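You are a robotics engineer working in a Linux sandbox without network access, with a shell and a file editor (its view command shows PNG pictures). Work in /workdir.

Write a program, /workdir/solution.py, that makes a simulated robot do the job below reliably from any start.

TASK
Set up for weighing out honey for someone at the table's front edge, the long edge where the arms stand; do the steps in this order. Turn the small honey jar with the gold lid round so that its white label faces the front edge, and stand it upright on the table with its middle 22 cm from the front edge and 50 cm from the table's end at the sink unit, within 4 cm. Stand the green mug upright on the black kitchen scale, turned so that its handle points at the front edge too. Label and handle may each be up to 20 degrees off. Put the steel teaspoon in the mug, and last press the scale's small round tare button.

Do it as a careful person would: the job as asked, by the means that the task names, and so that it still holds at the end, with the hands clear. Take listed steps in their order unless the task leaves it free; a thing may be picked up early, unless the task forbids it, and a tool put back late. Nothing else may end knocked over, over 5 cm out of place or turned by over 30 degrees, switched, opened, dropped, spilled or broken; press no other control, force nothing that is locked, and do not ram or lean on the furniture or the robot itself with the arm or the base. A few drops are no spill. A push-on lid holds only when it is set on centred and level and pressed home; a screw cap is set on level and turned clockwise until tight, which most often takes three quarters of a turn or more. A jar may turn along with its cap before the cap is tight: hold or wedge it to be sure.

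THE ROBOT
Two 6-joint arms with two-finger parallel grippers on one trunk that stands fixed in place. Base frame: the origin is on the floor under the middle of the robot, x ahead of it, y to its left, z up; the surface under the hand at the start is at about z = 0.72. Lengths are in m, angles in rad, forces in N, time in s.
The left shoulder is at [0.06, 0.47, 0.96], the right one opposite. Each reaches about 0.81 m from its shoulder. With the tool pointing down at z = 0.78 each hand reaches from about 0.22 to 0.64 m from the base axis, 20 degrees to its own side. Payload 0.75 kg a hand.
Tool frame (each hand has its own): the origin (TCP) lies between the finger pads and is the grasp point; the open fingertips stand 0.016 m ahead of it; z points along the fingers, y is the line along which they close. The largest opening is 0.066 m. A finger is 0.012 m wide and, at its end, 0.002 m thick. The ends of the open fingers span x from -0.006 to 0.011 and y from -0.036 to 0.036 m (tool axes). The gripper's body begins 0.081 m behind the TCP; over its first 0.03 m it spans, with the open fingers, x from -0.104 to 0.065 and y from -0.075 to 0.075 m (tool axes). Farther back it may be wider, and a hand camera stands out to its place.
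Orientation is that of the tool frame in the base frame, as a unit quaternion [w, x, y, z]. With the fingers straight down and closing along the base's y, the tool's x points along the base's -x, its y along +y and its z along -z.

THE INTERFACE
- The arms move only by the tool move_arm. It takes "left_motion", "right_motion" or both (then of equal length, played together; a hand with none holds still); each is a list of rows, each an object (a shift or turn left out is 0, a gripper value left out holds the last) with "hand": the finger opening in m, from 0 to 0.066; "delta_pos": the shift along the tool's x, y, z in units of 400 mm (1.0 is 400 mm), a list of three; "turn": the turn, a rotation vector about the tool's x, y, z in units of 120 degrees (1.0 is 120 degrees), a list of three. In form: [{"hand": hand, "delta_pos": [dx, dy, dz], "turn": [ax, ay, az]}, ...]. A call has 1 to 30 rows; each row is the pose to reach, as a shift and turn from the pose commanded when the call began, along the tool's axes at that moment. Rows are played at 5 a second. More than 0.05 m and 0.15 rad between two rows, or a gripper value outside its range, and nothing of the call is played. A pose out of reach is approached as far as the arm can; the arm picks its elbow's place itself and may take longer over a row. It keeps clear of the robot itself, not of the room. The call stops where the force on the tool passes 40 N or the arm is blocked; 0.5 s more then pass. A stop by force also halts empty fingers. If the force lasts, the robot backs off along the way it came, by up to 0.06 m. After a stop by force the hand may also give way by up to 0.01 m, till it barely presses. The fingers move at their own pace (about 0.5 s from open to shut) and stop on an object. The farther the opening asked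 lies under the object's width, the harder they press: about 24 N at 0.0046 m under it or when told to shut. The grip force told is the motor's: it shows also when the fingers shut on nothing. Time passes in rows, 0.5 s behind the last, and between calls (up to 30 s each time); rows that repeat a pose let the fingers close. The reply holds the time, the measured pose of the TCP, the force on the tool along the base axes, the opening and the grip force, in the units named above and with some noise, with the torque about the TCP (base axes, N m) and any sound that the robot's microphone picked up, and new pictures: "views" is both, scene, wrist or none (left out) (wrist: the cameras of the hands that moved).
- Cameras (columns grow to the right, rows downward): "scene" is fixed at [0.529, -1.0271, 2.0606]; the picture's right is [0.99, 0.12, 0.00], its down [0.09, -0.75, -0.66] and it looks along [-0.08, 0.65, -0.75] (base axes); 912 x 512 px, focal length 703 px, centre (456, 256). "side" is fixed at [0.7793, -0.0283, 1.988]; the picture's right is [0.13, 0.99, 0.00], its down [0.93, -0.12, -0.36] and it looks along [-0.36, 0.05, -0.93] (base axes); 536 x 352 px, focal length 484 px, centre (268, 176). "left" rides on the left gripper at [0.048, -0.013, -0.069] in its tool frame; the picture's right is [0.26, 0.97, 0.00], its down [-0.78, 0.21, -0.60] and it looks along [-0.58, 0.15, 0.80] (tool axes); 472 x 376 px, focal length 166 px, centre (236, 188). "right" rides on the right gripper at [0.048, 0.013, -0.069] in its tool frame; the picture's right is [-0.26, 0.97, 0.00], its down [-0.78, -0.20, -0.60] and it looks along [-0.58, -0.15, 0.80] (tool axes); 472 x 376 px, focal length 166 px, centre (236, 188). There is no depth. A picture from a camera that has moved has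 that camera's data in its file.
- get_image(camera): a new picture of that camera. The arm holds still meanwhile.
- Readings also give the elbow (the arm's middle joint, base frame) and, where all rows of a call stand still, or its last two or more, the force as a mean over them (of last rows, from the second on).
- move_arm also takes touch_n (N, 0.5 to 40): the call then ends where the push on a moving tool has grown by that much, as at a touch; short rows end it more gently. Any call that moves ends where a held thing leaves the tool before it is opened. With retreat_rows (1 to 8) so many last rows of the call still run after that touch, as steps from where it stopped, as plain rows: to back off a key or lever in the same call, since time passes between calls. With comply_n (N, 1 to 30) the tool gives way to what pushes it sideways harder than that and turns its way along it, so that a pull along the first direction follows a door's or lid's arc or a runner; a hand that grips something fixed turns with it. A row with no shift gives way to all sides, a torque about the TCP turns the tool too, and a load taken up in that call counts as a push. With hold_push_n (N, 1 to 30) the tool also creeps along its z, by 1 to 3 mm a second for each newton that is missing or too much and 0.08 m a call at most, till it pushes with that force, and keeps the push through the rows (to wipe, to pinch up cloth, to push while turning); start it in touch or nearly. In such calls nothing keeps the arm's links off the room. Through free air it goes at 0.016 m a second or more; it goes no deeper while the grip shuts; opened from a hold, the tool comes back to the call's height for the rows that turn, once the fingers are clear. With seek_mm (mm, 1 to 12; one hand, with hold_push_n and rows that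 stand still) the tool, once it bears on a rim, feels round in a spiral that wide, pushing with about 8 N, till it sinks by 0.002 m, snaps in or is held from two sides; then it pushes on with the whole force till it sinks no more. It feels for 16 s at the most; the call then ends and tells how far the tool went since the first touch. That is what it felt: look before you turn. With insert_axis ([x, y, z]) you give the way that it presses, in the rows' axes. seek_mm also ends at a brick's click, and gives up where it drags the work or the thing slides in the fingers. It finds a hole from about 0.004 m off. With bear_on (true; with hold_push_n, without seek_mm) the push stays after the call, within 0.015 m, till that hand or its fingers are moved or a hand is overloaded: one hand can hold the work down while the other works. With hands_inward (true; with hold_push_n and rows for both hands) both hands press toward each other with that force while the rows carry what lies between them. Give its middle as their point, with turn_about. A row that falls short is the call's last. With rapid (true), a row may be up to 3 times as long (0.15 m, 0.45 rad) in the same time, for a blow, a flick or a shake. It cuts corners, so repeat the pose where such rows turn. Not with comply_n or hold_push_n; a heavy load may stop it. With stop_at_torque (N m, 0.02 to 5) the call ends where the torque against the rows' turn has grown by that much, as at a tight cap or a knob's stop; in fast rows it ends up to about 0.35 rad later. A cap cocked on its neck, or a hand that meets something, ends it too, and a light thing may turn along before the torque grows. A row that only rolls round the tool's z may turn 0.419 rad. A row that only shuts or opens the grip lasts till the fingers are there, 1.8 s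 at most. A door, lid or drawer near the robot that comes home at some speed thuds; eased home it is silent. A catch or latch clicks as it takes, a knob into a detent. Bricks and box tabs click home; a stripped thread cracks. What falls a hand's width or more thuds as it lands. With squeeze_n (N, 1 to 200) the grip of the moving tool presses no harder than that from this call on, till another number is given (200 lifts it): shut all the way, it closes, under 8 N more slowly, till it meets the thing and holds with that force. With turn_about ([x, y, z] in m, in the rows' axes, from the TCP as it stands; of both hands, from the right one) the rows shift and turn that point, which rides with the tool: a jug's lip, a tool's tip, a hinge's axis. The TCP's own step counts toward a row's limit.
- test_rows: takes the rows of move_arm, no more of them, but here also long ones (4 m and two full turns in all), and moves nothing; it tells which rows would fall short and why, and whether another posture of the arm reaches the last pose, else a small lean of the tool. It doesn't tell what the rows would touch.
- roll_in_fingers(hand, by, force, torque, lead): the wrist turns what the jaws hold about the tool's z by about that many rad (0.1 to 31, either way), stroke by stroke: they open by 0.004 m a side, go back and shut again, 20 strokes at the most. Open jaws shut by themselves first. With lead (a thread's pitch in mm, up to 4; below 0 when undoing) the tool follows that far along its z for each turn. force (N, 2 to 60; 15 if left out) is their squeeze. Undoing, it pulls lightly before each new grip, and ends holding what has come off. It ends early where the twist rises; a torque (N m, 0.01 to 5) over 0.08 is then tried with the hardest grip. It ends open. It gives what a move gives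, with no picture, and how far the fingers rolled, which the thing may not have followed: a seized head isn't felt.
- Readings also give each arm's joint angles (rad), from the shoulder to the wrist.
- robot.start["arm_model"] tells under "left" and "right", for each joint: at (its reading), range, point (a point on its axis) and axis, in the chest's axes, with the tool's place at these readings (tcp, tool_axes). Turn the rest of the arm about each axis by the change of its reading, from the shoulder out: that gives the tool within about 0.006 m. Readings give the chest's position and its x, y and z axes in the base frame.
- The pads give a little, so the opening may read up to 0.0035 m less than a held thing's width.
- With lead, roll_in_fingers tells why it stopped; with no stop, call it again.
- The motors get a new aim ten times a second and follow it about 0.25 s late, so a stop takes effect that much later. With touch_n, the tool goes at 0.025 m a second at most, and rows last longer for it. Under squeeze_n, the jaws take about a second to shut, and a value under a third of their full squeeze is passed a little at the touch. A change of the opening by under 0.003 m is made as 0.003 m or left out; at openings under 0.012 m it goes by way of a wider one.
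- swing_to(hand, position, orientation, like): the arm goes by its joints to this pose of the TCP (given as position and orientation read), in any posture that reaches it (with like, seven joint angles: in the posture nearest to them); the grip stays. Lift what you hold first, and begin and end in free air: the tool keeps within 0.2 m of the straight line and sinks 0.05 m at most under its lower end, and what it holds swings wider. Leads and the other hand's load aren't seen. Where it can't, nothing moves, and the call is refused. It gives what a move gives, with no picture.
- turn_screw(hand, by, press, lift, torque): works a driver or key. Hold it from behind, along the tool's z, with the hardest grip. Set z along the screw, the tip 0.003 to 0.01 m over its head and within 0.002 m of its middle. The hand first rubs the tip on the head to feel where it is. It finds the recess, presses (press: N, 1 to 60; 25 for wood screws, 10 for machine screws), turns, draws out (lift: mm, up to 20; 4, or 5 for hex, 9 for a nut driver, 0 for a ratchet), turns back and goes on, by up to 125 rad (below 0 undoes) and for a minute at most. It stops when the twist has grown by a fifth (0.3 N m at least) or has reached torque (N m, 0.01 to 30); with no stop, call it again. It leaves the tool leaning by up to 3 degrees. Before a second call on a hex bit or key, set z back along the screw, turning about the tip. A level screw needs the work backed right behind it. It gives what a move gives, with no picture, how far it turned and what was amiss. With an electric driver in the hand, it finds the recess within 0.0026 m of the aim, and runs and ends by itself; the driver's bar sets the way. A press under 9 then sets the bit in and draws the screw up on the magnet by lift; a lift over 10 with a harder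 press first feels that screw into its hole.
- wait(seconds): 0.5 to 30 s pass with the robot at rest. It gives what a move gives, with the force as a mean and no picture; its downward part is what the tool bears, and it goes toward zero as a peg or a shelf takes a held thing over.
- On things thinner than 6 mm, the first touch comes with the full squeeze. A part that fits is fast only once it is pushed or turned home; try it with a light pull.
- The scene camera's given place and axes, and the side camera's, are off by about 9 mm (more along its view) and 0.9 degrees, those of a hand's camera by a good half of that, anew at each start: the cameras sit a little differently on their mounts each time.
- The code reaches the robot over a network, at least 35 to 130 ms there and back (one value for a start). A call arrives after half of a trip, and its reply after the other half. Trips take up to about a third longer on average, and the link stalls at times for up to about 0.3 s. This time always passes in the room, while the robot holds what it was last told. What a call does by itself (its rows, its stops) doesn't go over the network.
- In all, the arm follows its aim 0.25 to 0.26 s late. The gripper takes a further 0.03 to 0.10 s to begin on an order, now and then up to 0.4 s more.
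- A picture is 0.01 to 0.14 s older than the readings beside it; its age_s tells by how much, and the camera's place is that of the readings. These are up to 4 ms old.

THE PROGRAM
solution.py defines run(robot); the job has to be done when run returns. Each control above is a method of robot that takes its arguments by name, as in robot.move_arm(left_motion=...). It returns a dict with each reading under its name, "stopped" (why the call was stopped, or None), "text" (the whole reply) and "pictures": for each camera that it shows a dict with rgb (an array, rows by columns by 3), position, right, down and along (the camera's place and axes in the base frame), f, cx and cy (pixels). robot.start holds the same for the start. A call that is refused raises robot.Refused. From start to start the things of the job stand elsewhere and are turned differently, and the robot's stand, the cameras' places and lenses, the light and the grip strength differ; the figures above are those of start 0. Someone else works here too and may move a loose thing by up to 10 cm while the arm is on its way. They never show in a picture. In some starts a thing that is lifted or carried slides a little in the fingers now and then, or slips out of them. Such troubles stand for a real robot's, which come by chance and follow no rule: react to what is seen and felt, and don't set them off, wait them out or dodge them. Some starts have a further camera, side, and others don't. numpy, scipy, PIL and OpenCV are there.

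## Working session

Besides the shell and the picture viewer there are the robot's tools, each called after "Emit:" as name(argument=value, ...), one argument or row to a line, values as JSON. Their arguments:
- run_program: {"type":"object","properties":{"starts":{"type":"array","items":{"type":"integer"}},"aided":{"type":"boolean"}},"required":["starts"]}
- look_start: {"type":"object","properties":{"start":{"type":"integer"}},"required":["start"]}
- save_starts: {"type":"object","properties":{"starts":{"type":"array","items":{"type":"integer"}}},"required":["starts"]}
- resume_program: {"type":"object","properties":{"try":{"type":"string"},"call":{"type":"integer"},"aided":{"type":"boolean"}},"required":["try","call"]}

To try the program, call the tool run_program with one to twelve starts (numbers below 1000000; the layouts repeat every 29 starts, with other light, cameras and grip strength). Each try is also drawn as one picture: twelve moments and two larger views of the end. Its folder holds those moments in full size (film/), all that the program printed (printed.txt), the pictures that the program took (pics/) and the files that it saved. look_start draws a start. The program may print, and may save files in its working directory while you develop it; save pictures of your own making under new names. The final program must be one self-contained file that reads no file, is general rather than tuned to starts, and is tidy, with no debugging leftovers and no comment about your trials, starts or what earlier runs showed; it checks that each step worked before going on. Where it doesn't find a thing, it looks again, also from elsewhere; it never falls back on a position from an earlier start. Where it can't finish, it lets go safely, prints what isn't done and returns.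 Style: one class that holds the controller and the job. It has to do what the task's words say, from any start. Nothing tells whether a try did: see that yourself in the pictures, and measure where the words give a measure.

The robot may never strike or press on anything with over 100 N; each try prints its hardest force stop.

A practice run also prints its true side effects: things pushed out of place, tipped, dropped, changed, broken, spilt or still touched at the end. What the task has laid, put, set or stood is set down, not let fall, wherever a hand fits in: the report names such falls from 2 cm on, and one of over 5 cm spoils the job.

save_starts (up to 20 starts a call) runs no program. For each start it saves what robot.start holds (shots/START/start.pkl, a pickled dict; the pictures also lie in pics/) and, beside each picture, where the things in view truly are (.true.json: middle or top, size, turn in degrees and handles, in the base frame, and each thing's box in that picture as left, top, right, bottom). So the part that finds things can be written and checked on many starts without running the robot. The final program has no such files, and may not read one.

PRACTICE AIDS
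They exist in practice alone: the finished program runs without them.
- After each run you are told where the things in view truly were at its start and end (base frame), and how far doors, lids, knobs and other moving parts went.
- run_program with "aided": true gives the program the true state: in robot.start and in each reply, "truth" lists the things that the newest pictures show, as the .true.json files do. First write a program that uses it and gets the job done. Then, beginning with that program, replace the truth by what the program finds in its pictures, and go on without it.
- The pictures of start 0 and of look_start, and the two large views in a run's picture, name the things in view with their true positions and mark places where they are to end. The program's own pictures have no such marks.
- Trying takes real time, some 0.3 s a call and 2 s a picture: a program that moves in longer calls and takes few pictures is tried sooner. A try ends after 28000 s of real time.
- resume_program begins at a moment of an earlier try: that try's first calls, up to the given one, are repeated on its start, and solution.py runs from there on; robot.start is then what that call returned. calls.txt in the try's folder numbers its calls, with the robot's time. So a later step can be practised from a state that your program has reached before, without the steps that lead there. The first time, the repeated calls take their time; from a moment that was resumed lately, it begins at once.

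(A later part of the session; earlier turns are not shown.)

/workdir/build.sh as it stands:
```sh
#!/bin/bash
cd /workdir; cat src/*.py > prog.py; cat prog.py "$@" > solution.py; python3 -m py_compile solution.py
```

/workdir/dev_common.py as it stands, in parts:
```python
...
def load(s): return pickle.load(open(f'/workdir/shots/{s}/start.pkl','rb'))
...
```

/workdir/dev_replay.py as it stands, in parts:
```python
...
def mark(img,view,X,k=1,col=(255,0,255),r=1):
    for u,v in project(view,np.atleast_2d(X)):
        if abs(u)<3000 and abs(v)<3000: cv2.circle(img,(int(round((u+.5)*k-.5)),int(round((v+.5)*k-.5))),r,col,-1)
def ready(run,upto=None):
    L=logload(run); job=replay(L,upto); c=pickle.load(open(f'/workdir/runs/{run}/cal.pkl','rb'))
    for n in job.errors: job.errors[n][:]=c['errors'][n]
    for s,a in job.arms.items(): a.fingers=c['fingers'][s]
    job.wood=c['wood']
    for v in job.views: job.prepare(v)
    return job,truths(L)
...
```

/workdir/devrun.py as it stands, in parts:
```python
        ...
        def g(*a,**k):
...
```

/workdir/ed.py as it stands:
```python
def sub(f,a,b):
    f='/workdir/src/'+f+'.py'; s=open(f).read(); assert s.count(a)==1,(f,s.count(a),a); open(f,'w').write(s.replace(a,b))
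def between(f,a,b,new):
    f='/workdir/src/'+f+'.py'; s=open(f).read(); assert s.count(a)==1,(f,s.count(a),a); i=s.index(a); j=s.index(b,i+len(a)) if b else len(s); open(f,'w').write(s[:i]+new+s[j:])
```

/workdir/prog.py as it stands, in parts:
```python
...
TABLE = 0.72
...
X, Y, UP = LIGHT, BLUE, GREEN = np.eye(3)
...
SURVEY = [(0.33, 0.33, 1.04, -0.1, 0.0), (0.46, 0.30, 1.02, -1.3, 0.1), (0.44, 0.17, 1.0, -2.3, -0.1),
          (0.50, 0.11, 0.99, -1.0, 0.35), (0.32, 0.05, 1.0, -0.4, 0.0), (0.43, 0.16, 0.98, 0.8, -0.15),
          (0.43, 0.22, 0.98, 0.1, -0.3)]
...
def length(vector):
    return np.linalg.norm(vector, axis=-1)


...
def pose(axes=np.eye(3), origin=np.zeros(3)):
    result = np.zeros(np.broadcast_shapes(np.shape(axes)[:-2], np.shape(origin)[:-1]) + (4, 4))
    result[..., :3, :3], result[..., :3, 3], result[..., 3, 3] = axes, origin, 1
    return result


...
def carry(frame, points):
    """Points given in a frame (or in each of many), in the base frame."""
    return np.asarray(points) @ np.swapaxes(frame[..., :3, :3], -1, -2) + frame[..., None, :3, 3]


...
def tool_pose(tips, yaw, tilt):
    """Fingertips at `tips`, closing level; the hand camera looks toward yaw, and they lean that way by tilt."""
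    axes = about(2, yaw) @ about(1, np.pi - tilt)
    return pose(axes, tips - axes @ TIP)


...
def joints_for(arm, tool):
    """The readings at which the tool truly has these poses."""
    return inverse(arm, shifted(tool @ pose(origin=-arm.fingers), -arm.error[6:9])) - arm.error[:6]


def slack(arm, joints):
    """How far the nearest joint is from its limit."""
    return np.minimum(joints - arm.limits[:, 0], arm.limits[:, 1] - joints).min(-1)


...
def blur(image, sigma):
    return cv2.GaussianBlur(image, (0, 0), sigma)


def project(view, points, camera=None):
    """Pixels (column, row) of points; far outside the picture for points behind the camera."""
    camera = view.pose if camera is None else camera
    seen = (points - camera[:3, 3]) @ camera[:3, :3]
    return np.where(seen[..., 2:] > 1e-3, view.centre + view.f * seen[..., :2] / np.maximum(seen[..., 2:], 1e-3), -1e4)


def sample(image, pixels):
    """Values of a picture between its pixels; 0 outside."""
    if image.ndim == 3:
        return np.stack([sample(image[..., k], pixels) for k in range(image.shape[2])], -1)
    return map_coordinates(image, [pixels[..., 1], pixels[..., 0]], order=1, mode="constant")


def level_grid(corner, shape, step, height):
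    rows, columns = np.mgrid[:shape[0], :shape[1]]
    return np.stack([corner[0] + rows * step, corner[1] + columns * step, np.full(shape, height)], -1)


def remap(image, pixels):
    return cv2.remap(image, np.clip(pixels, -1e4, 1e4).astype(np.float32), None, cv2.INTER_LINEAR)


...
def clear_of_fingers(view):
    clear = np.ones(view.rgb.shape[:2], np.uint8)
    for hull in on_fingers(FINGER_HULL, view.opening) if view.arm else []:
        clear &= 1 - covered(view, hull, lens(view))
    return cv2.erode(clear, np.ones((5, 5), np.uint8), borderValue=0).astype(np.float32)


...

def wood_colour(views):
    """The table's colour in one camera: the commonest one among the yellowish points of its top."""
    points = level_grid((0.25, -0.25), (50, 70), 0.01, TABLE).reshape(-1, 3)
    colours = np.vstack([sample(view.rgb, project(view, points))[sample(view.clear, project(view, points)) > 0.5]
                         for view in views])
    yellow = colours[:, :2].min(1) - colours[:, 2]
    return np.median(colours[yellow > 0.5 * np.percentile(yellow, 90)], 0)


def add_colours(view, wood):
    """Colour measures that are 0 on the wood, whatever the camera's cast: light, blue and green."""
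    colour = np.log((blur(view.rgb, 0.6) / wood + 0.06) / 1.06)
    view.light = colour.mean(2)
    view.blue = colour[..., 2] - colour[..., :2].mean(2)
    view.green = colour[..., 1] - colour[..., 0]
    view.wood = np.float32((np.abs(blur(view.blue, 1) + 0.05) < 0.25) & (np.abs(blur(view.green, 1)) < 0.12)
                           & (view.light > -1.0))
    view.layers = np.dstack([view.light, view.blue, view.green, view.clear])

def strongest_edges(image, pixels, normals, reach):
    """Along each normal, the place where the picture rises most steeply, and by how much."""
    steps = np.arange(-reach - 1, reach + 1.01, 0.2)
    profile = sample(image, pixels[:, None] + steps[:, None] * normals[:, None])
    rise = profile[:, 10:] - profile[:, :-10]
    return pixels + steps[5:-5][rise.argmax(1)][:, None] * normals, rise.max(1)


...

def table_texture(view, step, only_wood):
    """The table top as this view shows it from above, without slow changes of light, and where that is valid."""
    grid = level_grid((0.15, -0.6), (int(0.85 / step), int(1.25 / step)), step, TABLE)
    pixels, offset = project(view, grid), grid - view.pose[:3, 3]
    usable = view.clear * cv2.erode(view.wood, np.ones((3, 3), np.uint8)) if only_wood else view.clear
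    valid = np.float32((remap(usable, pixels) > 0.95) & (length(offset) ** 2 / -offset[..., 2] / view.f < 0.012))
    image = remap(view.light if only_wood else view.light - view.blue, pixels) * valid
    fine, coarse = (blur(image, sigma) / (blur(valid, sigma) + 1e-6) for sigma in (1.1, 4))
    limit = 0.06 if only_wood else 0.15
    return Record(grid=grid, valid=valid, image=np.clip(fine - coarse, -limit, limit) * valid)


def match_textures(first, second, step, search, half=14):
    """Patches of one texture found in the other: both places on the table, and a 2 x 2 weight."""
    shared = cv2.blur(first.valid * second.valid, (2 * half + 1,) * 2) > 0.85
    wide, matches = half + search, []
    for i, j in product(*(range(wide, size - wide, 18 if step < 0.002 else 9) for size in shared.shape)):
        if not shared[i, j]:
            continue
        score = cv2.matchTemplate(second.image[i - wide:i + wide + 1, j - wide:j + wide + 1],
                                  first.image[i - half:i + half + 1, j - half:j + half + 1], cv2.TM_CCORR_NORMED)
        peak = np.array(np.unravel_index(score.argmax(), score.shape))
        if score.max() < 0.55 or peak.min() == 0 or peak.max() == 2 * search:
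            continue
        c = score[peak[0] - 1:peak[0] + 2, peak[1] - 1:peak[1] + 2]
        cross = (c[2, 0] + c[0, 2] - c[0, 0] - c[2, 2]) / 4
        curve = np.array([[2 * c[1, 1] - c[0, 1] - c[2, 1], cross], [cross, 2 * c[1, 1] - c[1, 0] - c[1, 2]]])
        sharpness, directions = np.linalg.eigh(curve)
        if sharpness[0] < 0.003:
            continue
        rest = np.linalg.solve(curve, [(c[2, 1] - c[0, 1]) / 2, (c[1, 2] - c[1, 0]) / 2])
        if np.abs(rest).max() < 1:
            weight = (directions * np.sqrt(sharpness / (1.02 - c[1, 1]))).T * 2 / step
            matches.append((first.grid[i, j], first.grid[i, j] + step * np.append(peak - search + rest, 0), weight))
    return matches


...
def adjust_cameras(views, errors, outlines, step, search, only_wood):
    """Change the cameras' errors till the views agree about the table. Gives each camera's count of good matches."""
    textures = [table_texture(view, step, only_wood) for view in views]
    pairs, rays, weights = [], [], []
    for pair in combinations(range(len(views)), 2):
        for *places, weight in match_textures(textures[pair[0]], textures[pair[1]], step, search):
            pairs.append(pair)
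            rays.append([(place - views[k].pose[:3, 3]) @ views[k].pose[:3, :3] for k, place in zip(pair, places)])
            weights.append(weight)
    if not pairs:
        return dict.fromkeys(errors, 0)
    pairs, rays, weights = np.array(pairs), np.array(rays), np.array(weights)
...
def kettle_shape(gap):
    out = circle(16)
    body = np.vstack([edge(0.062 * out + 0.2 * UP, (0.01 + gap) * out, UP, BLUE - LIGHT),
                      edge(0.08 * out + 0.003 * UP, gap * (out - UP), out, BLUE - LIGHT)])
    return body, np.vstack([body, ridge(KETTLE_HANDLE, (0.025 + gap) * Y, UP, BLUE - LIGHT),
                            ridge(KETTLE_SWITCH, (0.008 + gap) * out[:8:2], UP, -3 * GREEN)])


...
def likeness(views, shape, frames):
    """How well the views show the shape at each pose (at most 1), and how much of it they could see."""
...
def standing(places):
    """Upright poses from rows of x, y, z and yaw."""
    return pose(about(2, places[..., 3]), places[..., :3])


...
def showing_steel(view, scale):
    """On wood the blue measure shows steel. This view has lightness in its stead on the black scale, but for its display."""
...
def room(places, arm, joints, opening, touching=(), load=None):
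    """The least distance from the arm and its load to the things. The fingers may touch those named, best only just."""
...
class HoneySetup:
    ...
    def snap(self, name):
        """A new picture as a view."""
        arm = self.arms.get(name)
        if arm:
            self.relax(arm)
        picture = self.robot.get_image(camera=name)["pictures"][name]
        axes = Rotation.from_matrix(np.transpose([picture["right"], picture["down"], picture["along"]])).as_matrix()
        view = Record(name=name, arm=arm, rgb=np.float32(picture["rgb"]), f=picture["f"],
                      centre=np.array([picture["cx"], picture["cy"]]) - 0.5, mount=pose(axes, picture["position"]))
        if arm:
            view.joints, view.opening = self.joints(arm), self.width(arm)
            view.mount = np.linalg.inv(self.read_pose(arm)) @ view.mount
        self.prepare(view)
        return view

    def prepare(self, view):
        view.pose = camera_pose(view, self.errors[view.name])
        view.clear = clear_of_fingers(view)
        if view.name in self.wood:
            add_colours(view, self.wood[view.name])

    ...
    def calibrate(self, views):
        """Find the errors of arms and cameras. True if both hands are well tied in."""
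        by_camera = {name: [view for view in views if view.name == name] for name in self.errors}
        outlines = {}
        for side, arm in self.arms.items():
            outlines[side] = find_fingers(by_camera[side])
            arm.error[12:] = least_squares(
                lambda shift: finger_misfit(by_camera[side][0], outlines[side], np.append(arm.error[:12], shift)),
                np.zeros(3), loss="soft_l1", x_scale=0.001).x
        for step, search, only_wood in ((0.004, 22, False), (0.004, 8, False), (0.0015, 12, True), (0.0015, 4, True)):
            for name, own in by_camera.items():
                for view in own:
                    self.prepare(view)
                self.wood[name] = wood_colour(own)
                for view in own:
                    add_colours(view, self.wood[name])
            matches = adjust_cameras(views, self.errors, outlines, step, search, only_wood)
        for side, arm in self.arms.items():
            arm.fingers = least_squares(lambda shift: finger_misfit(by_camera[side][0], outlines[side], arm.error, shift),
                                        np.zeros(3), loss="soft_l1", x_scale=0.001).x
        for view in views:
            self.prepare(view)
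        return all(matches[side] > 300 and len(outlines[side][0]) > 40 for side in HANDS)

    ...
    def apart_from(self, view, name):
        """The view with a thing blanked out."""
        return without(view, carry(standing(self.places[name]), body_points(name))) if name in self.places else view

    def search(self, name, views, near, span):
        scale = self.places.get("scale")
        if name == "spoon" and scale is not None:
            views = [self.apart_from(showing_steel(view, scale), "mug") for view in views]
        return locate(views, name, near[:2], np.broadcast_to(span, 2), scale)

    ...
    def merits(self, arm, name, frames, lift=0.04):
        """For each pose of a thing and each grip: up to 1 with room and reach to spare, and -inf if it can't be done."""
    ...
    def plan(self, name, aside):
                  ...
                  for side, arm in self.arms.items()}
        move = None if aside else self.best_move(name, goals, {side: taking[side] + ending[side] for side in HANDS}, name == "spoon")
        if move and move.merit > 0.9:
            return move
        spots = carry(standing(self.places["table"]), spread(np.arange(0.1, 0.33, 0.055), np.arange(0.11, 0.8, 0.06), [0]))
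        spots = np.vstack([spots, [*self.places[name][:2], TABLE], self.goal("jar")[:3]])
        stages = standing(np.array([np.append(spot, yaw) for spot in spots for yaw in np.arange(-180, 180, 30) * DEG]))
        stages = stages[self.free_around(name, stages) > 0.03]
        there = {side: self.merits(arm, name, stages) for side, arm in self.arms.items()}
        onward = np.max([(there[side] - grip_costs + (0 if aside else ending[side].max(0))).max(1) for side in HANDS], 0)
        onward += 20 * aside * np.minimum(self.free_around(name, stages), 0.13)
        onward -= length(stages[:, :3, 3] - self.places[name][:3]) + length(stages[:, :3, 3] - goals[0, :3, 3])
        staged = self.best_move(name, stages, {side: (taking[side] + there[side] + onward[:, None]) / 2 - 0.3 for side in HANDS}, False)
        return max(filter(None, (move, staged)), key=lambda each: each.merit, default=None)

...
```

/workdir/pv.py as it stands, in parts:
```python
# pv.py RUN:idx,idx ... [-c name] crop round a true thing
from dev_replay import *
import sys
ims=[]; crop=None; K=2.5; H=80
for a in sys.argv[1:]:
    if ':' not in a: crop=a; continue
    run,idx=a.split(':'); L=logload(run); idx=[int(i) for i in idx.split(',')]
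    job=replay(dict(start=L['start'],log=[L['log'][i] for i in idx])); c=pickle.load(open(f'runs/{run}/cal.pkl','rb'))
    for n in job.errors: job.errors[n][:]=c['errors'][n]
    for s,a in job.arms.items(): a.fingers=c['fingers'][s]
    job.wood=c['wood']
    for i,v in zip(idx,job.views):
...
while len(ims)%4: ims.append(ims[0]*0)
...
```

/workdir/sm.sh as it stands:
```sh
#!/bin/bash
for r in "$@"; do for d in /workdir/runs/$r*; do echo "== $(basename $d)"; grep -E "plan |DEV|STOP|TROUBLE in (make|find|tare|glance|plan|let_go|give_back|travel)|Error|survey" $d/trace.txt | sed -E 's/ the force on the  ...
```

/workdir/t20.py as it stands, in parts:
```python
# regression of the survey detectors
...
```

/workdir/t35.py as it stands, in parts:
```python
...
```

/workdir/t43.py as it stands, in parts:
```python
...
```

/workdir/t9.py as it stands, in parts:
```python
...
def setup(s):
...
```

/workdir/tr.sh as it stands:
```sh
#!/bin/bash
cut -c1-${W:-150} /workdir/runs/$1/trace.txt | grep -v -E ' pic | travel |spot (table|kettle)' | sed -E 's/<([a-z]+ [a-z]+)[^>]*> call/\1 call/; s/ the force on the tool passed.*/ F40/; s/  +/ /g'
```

```bash
cd /workdir && grep -n "\.light\|\.blue\|\.green\|\.wood\b\|\.clear\|\.rgb\|\.grid" src/*.py | cut -c1-190; grep -n "\.light\|\.blue\|\.green\|\.wood\b\|\.clear\|\.rgb" pv.py pz.py t20.py t35.py | cut -c1-160
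```

```text
src/c_views.py:46:    mask, pixels = np.zeros(view.rgb.shape[:2], np.uint8), project(view, points, camera)
src/c_views.py:53:    clear = np.ones(view.rgb.shape[:2], np.uint8)
src/c_views.py:73:    colours = np.vstack([sample(view.rgb, project(view, points))[sample(view.clear, project(view, points)) > 0.5]
src/c_views.py:81:    colour = np.log((blur(view.rgb, 0.6) / wood + 0.06) / 1.06)
src/c_views.py:82:    view.light = colour.mean(2)
src/c_views.py:83:    view.blue = colour[..., 2] - colour[..., :2].mean(2)
src/c_views.py:84:    view.green = colour[..., 1] - colour[..., 0]
src/c_views.py:85:    view.wood = np.float32((np.abs(blur(view.blue, 1) + 0.05) < 0.25) & (np.abs(blur(view.green, 1)) < 0.12)
src/c_views.py:86:                           & (view.light > -1.0))
src/c_views.py:87:    view.layers = np.dstack([view.light, view.blue, view.green, view.clear])
src/c_views.py:103:    image = blur(np.percentile([each.rgb.mean(2) for each in views], 85, axis=0).astype(np.float32), 0.7)
src/c_views.py:130:    usable = view.clear * cv2.erode(view.wood, np.ones((3, 3), np.uint8)) if only_wood else view.clear
src/c_views.py:132:    image = remap(view.light if only_wood else view.light - view.blue, pixels) * valid
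src/c_views.py:159:            matches.append((first.grid[i, j], first.grid[i, j] + step * np.append(peak - search + rest, 0), weight))
src/f_control.py:11:        self.wood = {}
src/f_control.py:178:        view.clear = clear_of_fingers(view)
src/f_control.py:179:        if view.name in self.wood:
src/f_control.py:180:            add_colours(view, self.wood[view.name])
src/f_control.py:208:                self.wood[name] = wood_colour(own)
src/f_control.py:210:                    add_colours(view, self.wood[name])
src/f_control.py:298:        self.unsure.clear()
pv.py:11:    job.wood=c['wood']
pv.py:13:        job.prepare(v); im=np.uint8(np.clip(v.rgb*1.2,0,255)); pl=v.info['places']
pz.py:13:    job.wood=c['wood']
pz.py:16:        im=cv2.resize(np.uint8(np.clip(v.rgb*1.3,0,255)),None,fx=K,fy=K,interpolation=cv2.INTER_CUBIC)
t20.py:11:    job.wood=c['wood']
```

```bash
cd /workdir && python3 - <<'EOF'
from ed import *
sub('c_views','return cv2.GaussianBlur(image, (0, 0), sigma)','return cv2.GaussianBlur(np.float32(image), (0, 0), sigma)')
between('c_views','def wood_colour','def strongest_edges','''def wood_colour(views):
    """The table's colour in one camera: the commonest one among the yellowish points of its top."""
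    points = level_grid((0.25, -0.25), (50, 70), 0.01, TABLE).reshape(-1, 3)
    colours = np.vstack([sample(np.dstack([view.rgb, view.layers[..., 3]]), project(view, points)) for view in views])
    colours = colours[colours[:, 3] > 0.5, :3]
    yellow = colours[:, :2].min(1) - colours[:, 2]
    return np.median(colours[yellow > 0.5 * np.percentile(yellow, 90)], 0)


def colour_layers(view, wood):
    """Light, blue and green, each 0 on the wood whatever the camera's cast, and 1 where no finger hides the room."""
    colour = np.log((blur(view.rgb, 0.6) / wood + 0.06) / 1.06)
    return np.dstack([colour.mean(2), colour[..., 2] - colour[..., :2].mean(2), colour[..., 1] - colour[..., 0],
                      clear_of_fingers(view)])


''')
sub('c_views','''blur(np.percentile([each.rgb.mean(2) for each in views], 85, axis=0).astype(np.float32), 0.7)''','''blur(np.percentile([each.rgb.mean(2) for each in views], 85, axis=0), 0.7)''')
between('c_views','def table_texture','def match_textures','''def table_texture(view, grid, only_wood):
    """The table top as this view shows it from above, without slow changes of light, and where that is valid."""
    light, blue, green, usable = cv2.split(view.layers)
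    if only_wood:
        wood = (np.abs(blur(blue, 1) + 0.05) < 0.25) & (np.abs(blur(green, 1)) < 0.12) & (light > -1)
        usable *= cv2.erode(np.uint8(wood), np.ones((3, 3), np.uint8))
    pixels, offset = project(view, grid), grid - view.pose[:3, 3]
    valid = (remap(usable, pixels) > 0.95) & (length(offset) ** 2 / -offset[..., 2] / view.f < 0.012)
    image = remap(light if only_wood else light - blue, pixels) * valid
    fine, coarse = (blur(image, sigma) / (blur(valid, sigma) + 1e-6) for sigma in (1.1, 4))
    limit = 0.06 if only_wood else 0.15
    return Record(grid=grid, valid=valid, image=np.clip(fine - coarse, -limit, limit) * valid)


''')
sub('c_views','cv2.blur(first.valid * second.valid,','cv2.blur(np.float32(first.valid & second.valid),')
sub('c_views','''    textures = [table_texture(view, step, only_wood) for view in views]
''','''    grid = np.float32(level_grid((0.15, -0.6), (int(0.85 / step), int(1.25 / step)), step, TABLE))
    textures = [table_texture(view, grid, only_wood) for view in views]
''')
sub('f_control','self.wood = {}','self.wood = dict.fromkeys(self.errors, 128)')
sub('f_control','rgb=np.float32(picture["rgb"])','rgb=np.uint8(picture["rgb"])')
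sub('f_control','''        view.clear = clear_of_fingers(view)
        if view.name in self.wood:
            add_colours(view, self.wood[view.name])
''','''        view.layers = colour_layers(view, self.wood[view.name])
''')
sub('f_control','''            for name, own in by_camera.items():
                for view in own:
                    self.prepare(view)
                self.wood[name] = wood_colour(own)
                for view in own:
                    add_colours(view, self.wood[name])
''','''            self.wood = {name: wood_colour(own) for name, own in by_camera.items()}
            for view in views:
                self.prepare(view)
''')
sub('f_control','''        there = {side: self.merits(arm, name, stages) for side, arm in self.arms.items()}
''','''        there = {side: np.vstack([self.merits(arm, name, part) for part in np.array_split(stages, 20)])
                 for side, arm in self.arms.items()}
''')
sub('f_control','''            views = [self.apart_from(showing_steel(view, scale), "mug") for view in views]
''','''            views = [self.apart_from(showing_steel(view, scale), "mug") for view in views]
''')
EOF
./build.sh && python3 t43.py 019_start16; python3 -c "
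import pickle,numpy as np
L=pickle.load(open('/workdir/runs/019_start16/log.pkl','rb')); print(type(L['log'][0][2]['rgb']),L['log'][0][2]['rgb'].dtype)
c=pickle.load(open('/workdir/runs/019_start16/cal.pkl','rb')); print(c['wood'])"
```

```text
16 133.156
views now 50 peak 60 rss 173 cpu 0.7
True
cal now 51 peak 135 rss 284 cpu 31.0
table[ 0.21  -0.369  0.72   0.006] now 51 peak 73 rss 284 cpu 32.5
kettle[ 0.605  0.553  0.72  -2.59 ] now 51 peak 60 rss 284 cpu 33.1
kettle base[0.677 0.222 0.72  0.   ] now 51 peak 57 rss 284 cpu 33.3
scale[ 0.401 -0.049  0.72  -0.009] now 51 peak 59 rss 284 cpu 33.7
jar[0.513 0.116 0.72  0.367] now 51 peak 69 rss 284 cpu 35.7
mug[ 0.456 -0.293  0.72  -0.332] now 51 peak 76 rss 284 cpu 41.0
spoon[0.316 0.391 0.72  2.407] now 51 peak 150 rss 308 cpu 42.0
plan jar now 51 peak 74 rss 308 cpu 42.3
plan aside jar now 51 peak 82 rss 308 cpu 48.2
plan mug now 51 peak 79 rss 308 cpu 48.5
plan aside mug now 51 peak 79 rss 308 cpu 51.5
plan spoon now 51 peak 88 rss 308 cpu 54.3
plan aside spoon now 51 peak 88 rss 308 cpu 57.2
<class 'numpy.ndarray'> uint8
{'scene': array([129.29816 , 121.617355,  88.62056 ], dtype=float32), 'right': array([124.593216, 112.754715,  68.65936 ], dtype=float32), 'left': array([117.016426, 108.53432 ,  66.76723 ], dtype=float32), 'side': array([108.655685,  92.01877 ,  54.14334 ], dtype=float32)}
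```

View /workdir/runs/019_start19/film.png

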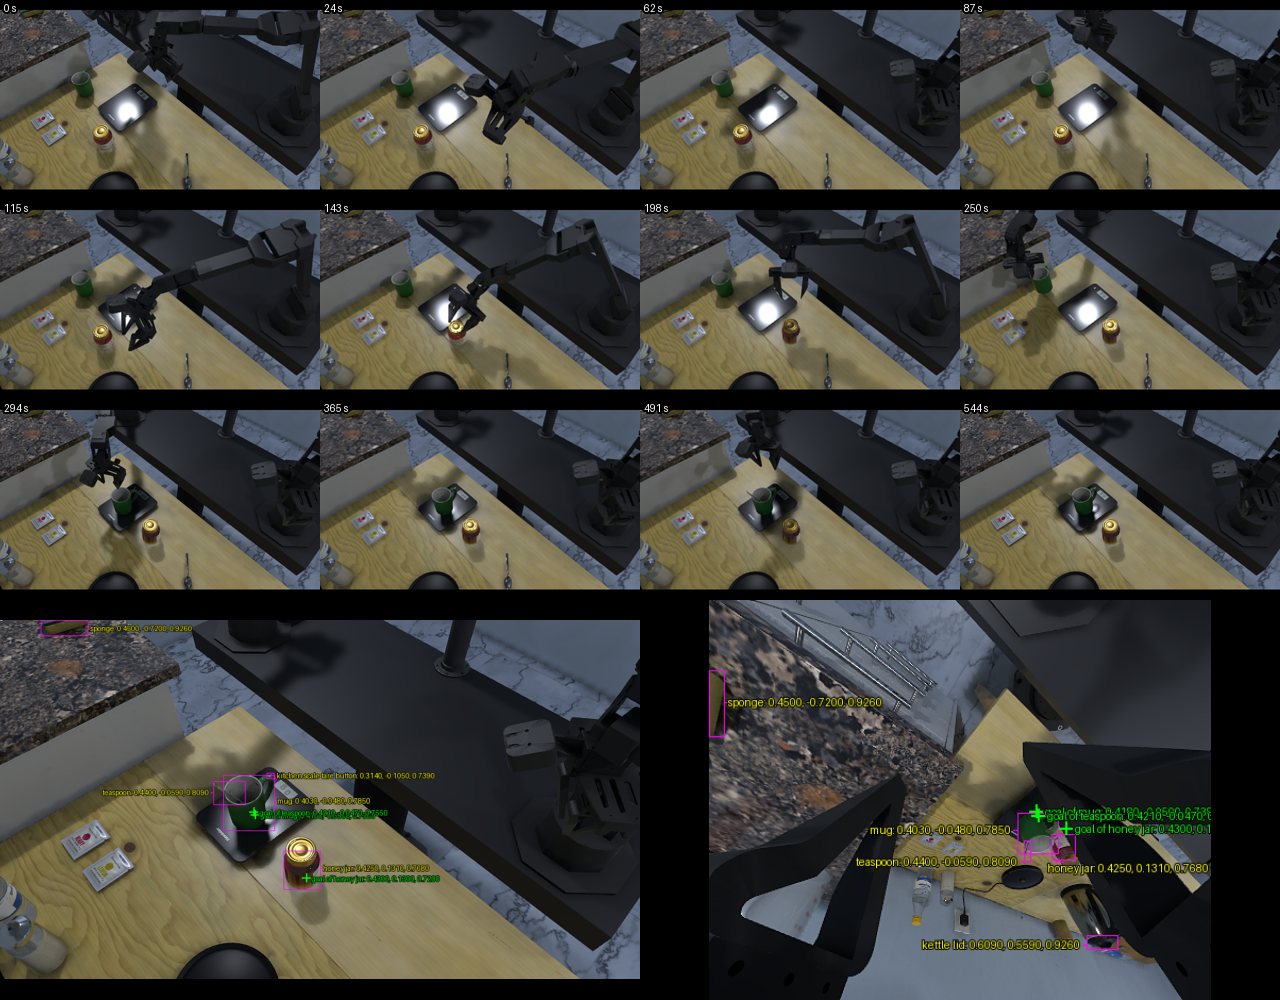

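```bash
cd /workdir; ./sm.sh 019_start16 019_start18 019_start19 019_start20 019_start23; rm -rf runs/00[1-5]* runs/01[0-3]*/pics runs/01[4-8]*/pics; du -sh runs
```

```text
== 019_start16
0.0 survey call 0
105.3 plan jar False -> <jar left tilt 12 yaw -90 end [ 426.4 131.6 720. -179.6] merit 2.00>
160.9 plan mug False -> <mug right tilt 0 yaw 150 end [ 419. -49.5 738. -179.6] merit 2.00>
191.8 TROUBLE in make the mug is not where it was
200.1 plan mug False -> <mug right tilt 0 yaw -0 end [ 419. -49.5 738. -179.6] merit 2.00>
272.6 plan spoon False -> <spoon left tilt -28 yaw 180 end [418.5 -54.5 768.5 90. ] merit 1.76>
== 019_start18
0.0 survey call 0
108.1 plan jar False -> <jar left tilt 12 yaw -180 end [ 421. 128.9 720. -179.9] merit 2.00>
179.9 plan mug False -> <mug right tilt 0 yaw -135 end [ 416.1 -51. 738. -179.9] merit 1.81>
207.2 TROUBLE in make the mug is not where it was
215.7 plan mug False -> <mug right tilt 0 yaw -0 end [ 416.1 -51. 738. -179.9] merit 2.00>
292.9 plan spoon False -> <spoon left tilt -15 yaw 180 end [413.4 -58.9 768.5 75. ] merit 1.68>
== 019_start19
0.0 survey call 0
106.0 plan jar False -> <jar left tilt 45 yaw -60 end [465.1 94. 720. 60. ] merit 1.43>
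159.1 plan jar False -> <jar left tilt 12 yaw -90 end [420.2 124.1 720. 179.9] merit 2.00>
217.7 plan mug False -> <mug right tilt 0 yaw -165 end [415. -56.7 738. 179.9] merit 2.00>
285.2 plan mug False -> <mug right tilt 0 yaw -150 end [415. -56.7 738. 179.9] merit 2.00>
346.7 plan spoon False -> <spoon left tilt -28 yaw 180 end [421.9 -56.1 768.5 150. ] merit 1.76>
== 019_start20
0.0 survey call 0
108.5 survey call 56
220.7 plan jar False -> <jar left tilt 12 yaw -135 end [425.7 128.1 720. 179.9] merit 2.00>
310.2 plan mug False -> <mug right tilt 0 yaw -135 end [418.6 -50.5 738. 179.9] merit 1.82>
380.9 plan spoon False -> <spoon left tilt 0 yaw 180 end [422. -51.6 766.1 90. ] merit 1.54>
== 019_start23
0.0 survey call 0
105.8 plan jar False -> <jar left tilt 24 yaw -135 end [422.1 173.6 720. 179.2] merit 1.90>
165.3 plan mug False -> <mug right tilt 0 yaw -30 end [418.6 -3.8 738. 179.2] merit 1.88>
244.8 plan spoon False -> <spoon left tilt -15 yaw 180 end [423.3 -7.7 768.5 105. ] merit 1.41>
2.4G	runs
```

```bash
cd /workdir && ./tr.sh 019_start19 | sed -n '/plan mug/,/plan spoon/p'; echo; ./tr.sh 019_start20 | head -30; echo;  ./tr.sh 019_start16 | sed -n '/plan mug/,/plan spoon/p' | head -20
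```

```text
 217.7 plan mug False -> <mug right tilt 0 yaw -165 end [415. -56.7 738. 179.9] merit 2.00>
 217.7 make mug right call 122
 217.7 take mug right call 122
 235.6 glance mug right call 126
 238.8 search mug 0.03 -> [ 481.9 -265.5 720. -135. ] score 0.52 seen 0.56 doubt 5
 242.8 line right 0.008 0.0015 miss [ 0.2 -0.1 -0.3] calls 3 w 40.0
 244.5 line right 0.005 0.002 miss [0.4 0.8 0.2] calls 1 w 40.0
 248.0 set_opening right 0.0 w 4.5 f 33.5
 248.0 set_down <mug right tilt 0 yaw -165 end [415. -56.7 738. 179.9] merit 2.00> call 138
 250.0 line right 0.007 0.005 miss [-2.9 -0.8 -3.1] calls 1 w 4.5
 254.1 glance mug right call 140
 257.7 line right 0.006 0.004 miss [-1. -0.1 0.6] calls 1 w 3.9
 265.4 lower right 0.02 0.004 False tips [426.7 -91.8 811.7] F [0.6, -0.3, 7.8] calls 8
 265.4 let_go mug right call 153
 268.5 set_opening right 0.04 w 39.8 f 0.0
 271.3 line right 0.007 miss [ 0.2 -0.2 1.9] calls 1 w 39.8
 271.3 look_again call 156
 271.3 find mug call 156
 285.2 spot mug -> [418.9 -57. 738. 170. ] score 0.71 seen 1.31 doubt 6
 285.2 advance mug call 163
 285.2 plan mug False -> <mug right tilt 0 yaw -150 end [415. -56.7 738. 179.9] merit 2.00>
 285.2 make mug right call 163
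 285.2 take mug right call 163
 294.1 glance mug right call 165
 297.5 search mug 0.03 -> [419.5 -57.5 738. 170. ] score 0.63 seen 0.56 doubt 8
 300.5 line right 0.008 0.0015 miss [ 0.5 -0.5 1.2] calls 2 w 39.8
 303.2 line right 0.005 0.002 miss [ 0.4 -0.4 0.9] calls 2 w 39.8
 306.3 set_opening right 0.0 w 3.9 f 33.4
 306.3 set_down <mug right tilt 0 yaw -150 end [415. -56.7 738. 179.9] merit 2.00> call 177
 307.9 line right 0.007 0.005 miss [-1.3 0.3 -2.8] calls 1 w 4.2
 309.5 glance mug right call 179
 312.9 line right 0.006 0.004 miss [-2.5 0.9 -2.8] calls 1 w 4.2
 324.3 lower right 0.02 0.004 False tips [435.9 -85.8 806.6] F [5.0, 3.9, 7.5] calls 12
 324.3 let_go mug right call 196
 327.4 set_opening right 0.04 w 40.0 f 0.1
 330.1 line right 0.007 miss [-1.1 -0.3 2.2] calls 1 w 40.0
 330.1 look_again call 199
 330.1 find mug call 199
 346.7 spot mug -> [ 417. -53.3 738. -179. ] score 0.70 seen 1.33 doubt 7
 346.7 advance spoon call 207
 346.7 plan spoon False -> <spoon left tilt -28 yaw 180 end [421.9 -56.1 768.5 150. ] merit 1.76>

 0.0 survey call 0
 108.5 calibrate -> True
 108.5 note call 56
 108.5 spot scale -> [400.6 -50.3 720. -0.5] score 0.79 seen 3.57 doubt 0
 108.5 spot jar -> [526.8 147.3 720. 79.5] score 0.48 seen 1.48 doubt 7
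 108.5 spot mug -> [ 465.4 -293.8 720. -129. ] score 0.44 seen 2.84 doubt 5
 108.5 spot spoon -> [ 339.8 295.9 720. -117.3] score 0.66 seen 4.08 doubt 0
 108.5 survey call 56
 220.7 calibrate -> True
 220.7 note call 108
 220.7 spot scale -> [400.6 -50.3 720. -0.7] score 0.78 seen 3.06 doubt 0
 220.7 spot jar -> [525.6 147.4 720. 81. ] score 0.44 seen 1.79 doubt 3
 220.7 spot mug -> [ 464.5 -293.6 720. -129. ] score 0.45 seen 3.06 doubt 5
 220.7 spot spoon -> [ 338.7 296.1 720. -117.5] score 0.62 seen 3.94 doubt 0
 220.7 look_again call 108
 220.7 advance jar call 108
 220.7 plan jar False -> <jar left tilt 12 yaw -135 end [425.7 128.1 720. 179.9] merit 2.00>
 220.7 make jar left call 108
 220.7 take jar left call 108
 261.7 glance jar left call 110
 265.1 search jar 0.03 -> [ 526.8 147.1 720. -161.2] score 0.30 seen 0.32 doubt 179
 266.8 line left 0.008 0.0015 miss [ 0.8 -0.3 -0.8] calls 1 w 66.0
 268.6 line left 0.005 0.002 miss [ 0.4 -0.2 -0.2] calls 1 w 66.0
 271.8 set_opening left 0.0 w 57.7 f 25.9
 271.8 set_down <jar left tilt 12 yaw -135 end [425.7 128.1 720. 179.9] merit 2.00> call 120
 282.1 lower left 0.02 0.004 False tips [431.4 129.8 804.8] F [0.1, -0.1, 15.8] calls 5
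 282.1 let_go jar left call 126
 285.5 set_opening left 0.066 w 66.0 f 0.1
 287.7 line left 0.007 miss [2. 0.8 0.9] calls 1 w 66.0
 287.7 look_again call 129

 160.9 plan mug False -> <mug right tilt 0 yaw 150 end [ 419. -49.5 738. -179.6] merit 2.00>
 160.9 make mug right call 87
 160.9 take mug right call 87
 182.7 glance mug right call 92
 185.9 search mug 0.03 -> [ 483.5 -259.8 720. -170. ] score 0.04 seen 0.67 doubt 4
 185.9 TROUBLE in take the mug is not where it was
 185.9 let_go mug right call 98
 189.2 set_opening right 0.04 w 40.0 f 0.0
 191.8 line right 0.007 miss [0.8 0.5 1.6] calls 1 w 40.0
 191.8 TROUBLE in make the mug is not where it was
 191.8 TROUBLE in advance the mug is not where it was
 191.8 look_again call 101
 191.8 find mug call 101
 200.1 spot mug -> [ 413.6 -241.2 720. -17. ] score 0.56 seen 1.19 doubt 5
 200.1 advance mug call 107
 200.1 plan mug False -> <mug right tilt 0 yaw -0 end [ 419. -49.5 738. -179.6] merit 2.00>
 200.1 make mug right call 107
 200.1 take mug right call 107
 207.3 glance mug right call 109
 210.6 search mug 0.03 -> [ 413. -241. 720. -17.] score 0.45 seen 0.60 doubt 5
```

```bash
cd /workdir && grep -h -E "spot (table|kettle)" runs/019_start*/trace.txt | cut -c1-120; grep -E "spot (table|kettle)" runs/019_start20/trace.txt
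```

```text
 105.3   spot table  -> [ 209.6 -369.9  720.     0.4] score 0.57 seen 2.29 doubt 0
 105.3   spot kettle  -> [ 604.5  553.4  720.  -148. ] score 0.28 seen 0.71 doubt 0
 105.3   spot kettle base  -> [676.6 222.3 720.    0. ] score 0.39 seen 1.36 doubt 0
 108.1   spot table  -> [ 202.2 -371.6  720.     0.1] score 0.50 seen 2.29 doubt 0
 108.1   spot kettle  -> [ 603.8  553.   720.  -146.7] score 0.48 seen 0.64 doubt 0
 108.1   spot kettle base  -> [674.8 214.6 720.    0. ] score 0.48 seen 1.47 doubt 0
 106.0   spot table  -> [ 199.1 -375.4  720.    -0.1] score 0.59 seen 2.56 doubt 0
 106.0   spot kettle  -> [ 608.4  545.   720.  -148.9] score 0.44 seen 0.50 doubt 0
 106.0   spot kettle base  -> [673.4 204.6 720.    0. ] score 0.49 seen 1.32 doubt 0
 108.5   spot table  -> [ 206.9 -371.4  720.     0.1] score 0.56 seen 2.90 doubt 0
 108.5   spot kettle  -> None
 108.5   spot kettle base  -> [676.5 214.3 720.    0. ] score 0.46 seen 1.36 doubt 0
 220.7   spot table  -> [ 205.1 -371.6  720.    -0.1] score 0.56 seen 2.59 doubt 0
 220.7   spot kettle  -> [ 607.   557.6  720.  -146.3] score 0.49 seen 0.57 doubt 0
 220.7   spot kettle base  -> [673.3 217.4 720.    0. ] score 0.42 seen 1.12 doubt 0
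 105.8   spot table  -> [ 195.3 -323.4  720.    -0.8] score 0.47 seen 2.78 doubt 0
 105.8   spot kettle  -> [ 608.7  597.2  720.  -148.9] score 0.53 seen 0.53 doubt 0
 105.8   spot kettle base  -> [678.3 267.3 720.    0. ] score 0.49 seen 1.41 doubt 0
 108.5   spot table  -> [ 206.9 -371.4  720.     0.1] score 0.56 seen 2.90 doubt 0
 108.5   spot kettle  -> None
 108.5   spot kettle base  -> [676.5 214.3 720.    0. ] score 0.46 seen 1.36 doubt 0
 220.7   spot table  -> [ 205.1 -371.6  720.    -0.1] score 0.56 seen 2.59 doubt 0
 220.7   spot kettle  -> [ 607.   557.6  720.  -146.3] score 0.49 seen 0.57 doubt 0
 220.7   spot kettle base  -> [673.3 217.4 720.    0. ] score 0.42 seen 1.12 doubt 0
```

```bash
cd /workdir && cat > t44.py <<'EOF'
from dev_replay import *
ims=[]
for run in ('019_start16','019_start20','019_start18'):
    job,T=ready(run,16); vs=[v for v in job.views if v.info['stack']==['survey ']]
    f=job.search('kettle',vs,(.52,.05),(.28,.62)); g=job.search('kettle',vs,(.606,.555),.01); print(run,f,g)
    sh=kettle_shape(.004)[1]; fr=standing(g.place[None]); row=[]
    for v in vs:
        s,n=likeness([v],sh,fr)
        if n[0]>.02:
            print('   ',v.name,'%.2f %.2f'%(s[0]*(n[0]+.05)/n[0],n[0]))
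            c=project(v,g.place[:3]+.12*UP); im=v.rgb.copy(); mark(im,v,carry(fr[0],sh[:,0]),r=0)
            im=cv2.getRectSubPix(im,(200,200),tuple(map(float,c))); row.append(cv2.resize(im,(300,300)))
    ims.append(np.hstack((row+[np.zeros((300,300,3),np.uint8)]*5)[:5]))
cv2.imwrite('v/a.png',np.vstack(ims)[...,::-1])
EOF
python3 t44.py
```

```text
019_start16 namespace(place=array([ 0.604,  0.553,  0.72 , -2.583]), score=np.float64(0.281574385568001), seen=np.float64(0.7130744168534875), doubt=0.0) namespace(place=array([ 0.605,  0.552,  0.72 , -2.605]), score=np.float64(0.26983992118502526), seen=np.float64(0.716725061647594), doubt=0.0)
    left 0.77 0.05
    left 0.65 0.03
    left 0.79 0.03
    left 0.49 0.16
    right 0.32 0.05
    scene 0.19 0.41
019_start20 namespace(place=array([ 0.599,  0.552,  0.72 , -2.041]), score=np.float64(0.22153883927263307), seen=np.float64(0.37992700142785907), doubt=0.0) namespace(place=array([ 0.601,  0.552,  0.72 , -2.068]), score=np.float64(0.21615187801754096), seen=np.float64(0.37963928282260895), doubt=0.0)
    left 0.14 0.08
    left 0.77 0.02
    left 0.35 0.14
    right 0.39 0.05
    side 0.31 0.09
019_start18 namespace(place=array([ 0.604,  0.553,  0.72 , -2.56 ]), score=np.float64(0.4791704997105263), seen=np.float64(0.6387324752286077), doubt=0.0) namespace(place=array([ 0.606,  0.551,  0.72 , -2.589]), score=np.float64(0.46007573247677785), seen=np.float64(0.6443128637038171), doubt=0.0)
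    left 0.73 0.05
    left 0.76 0.03
    left 0.55 0.17
    right 0.32 0.05
    scene 0.65 0.32
```

View /workdir/v/a.png

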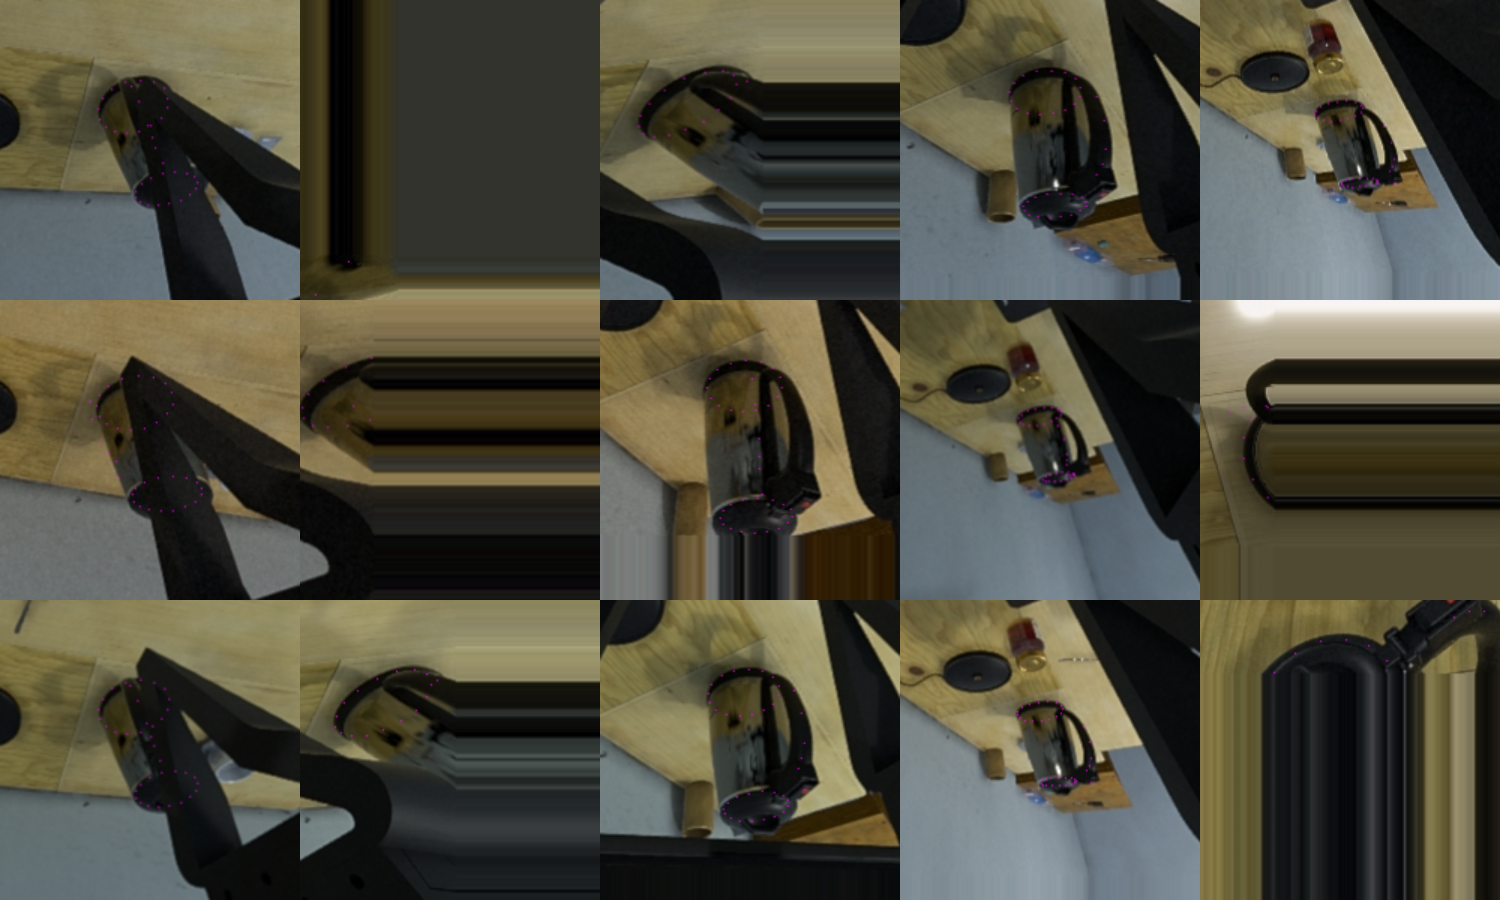

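```bash
cd /workdir && python3 - <<'EOF'
from ed import *
between('a_head','SURVEY = [','# For each thing: its mass','''SURVEY = [(0.3, 0.33, 1.09, 0.6, 0.0), (0.33, 0.33, 1.04, -0.1, 0.0), (0.46, 0.30, 1.02, -1.3, 0.1), (0.44, 0.17, 1.0, -2.3, -0.1),
          (0.50, 0.11, 0.99, -1.0, 0.35), (0.32, 0.05, 1.0, -0.4, 0.0), (0.43, 0.16, 0.98, 0.8, -0.15), (0.43, 0.22, 0.98, 0.1, -0.3)]

''')
EOF
./build.sh && cat > t45.py <<'EOF'
from t9 import *
job=setup(0)
for arm in job.arms.values():
    for turn in (0,.4,-.4):
        print(arm.side,turn,[round(float(slack(arm,joints_for(arm, tool_pose(np.array([x, y * arm.sign, z]), (yaw + turn) * arm.sign, tilt)))),2) for x,y,z,yaw,tilt in SURVEY])
EOF
python3 t45.py; ./build.sh devrun.py
```

```text
left 0 [0.49, 0.66, 0.7, 0.59, 0.53, 0.48, 0.64, 0.4]
left 0.4 [0.49, 0.66, 0.74, 0.52, 0.56, 0.49, 0.73, 0.53]
left -0.4 [0.49, 0.66, 0.66, 0.66, 0.41, 0.48, 0.55, 0.32]
right 0 [0.49, 0.66, 0.7, 0.59, 0.53, 0.48, 0.64, 0.4]
right 0.4 [0.49, 0.66, 0.74, 0.52, 0.56, 0.49, 0.73, 0.53]
right -0.4 [0.49, 0.66, 0.66, 0.66, 0.41, 0.48, 0.54, 0.32]
```

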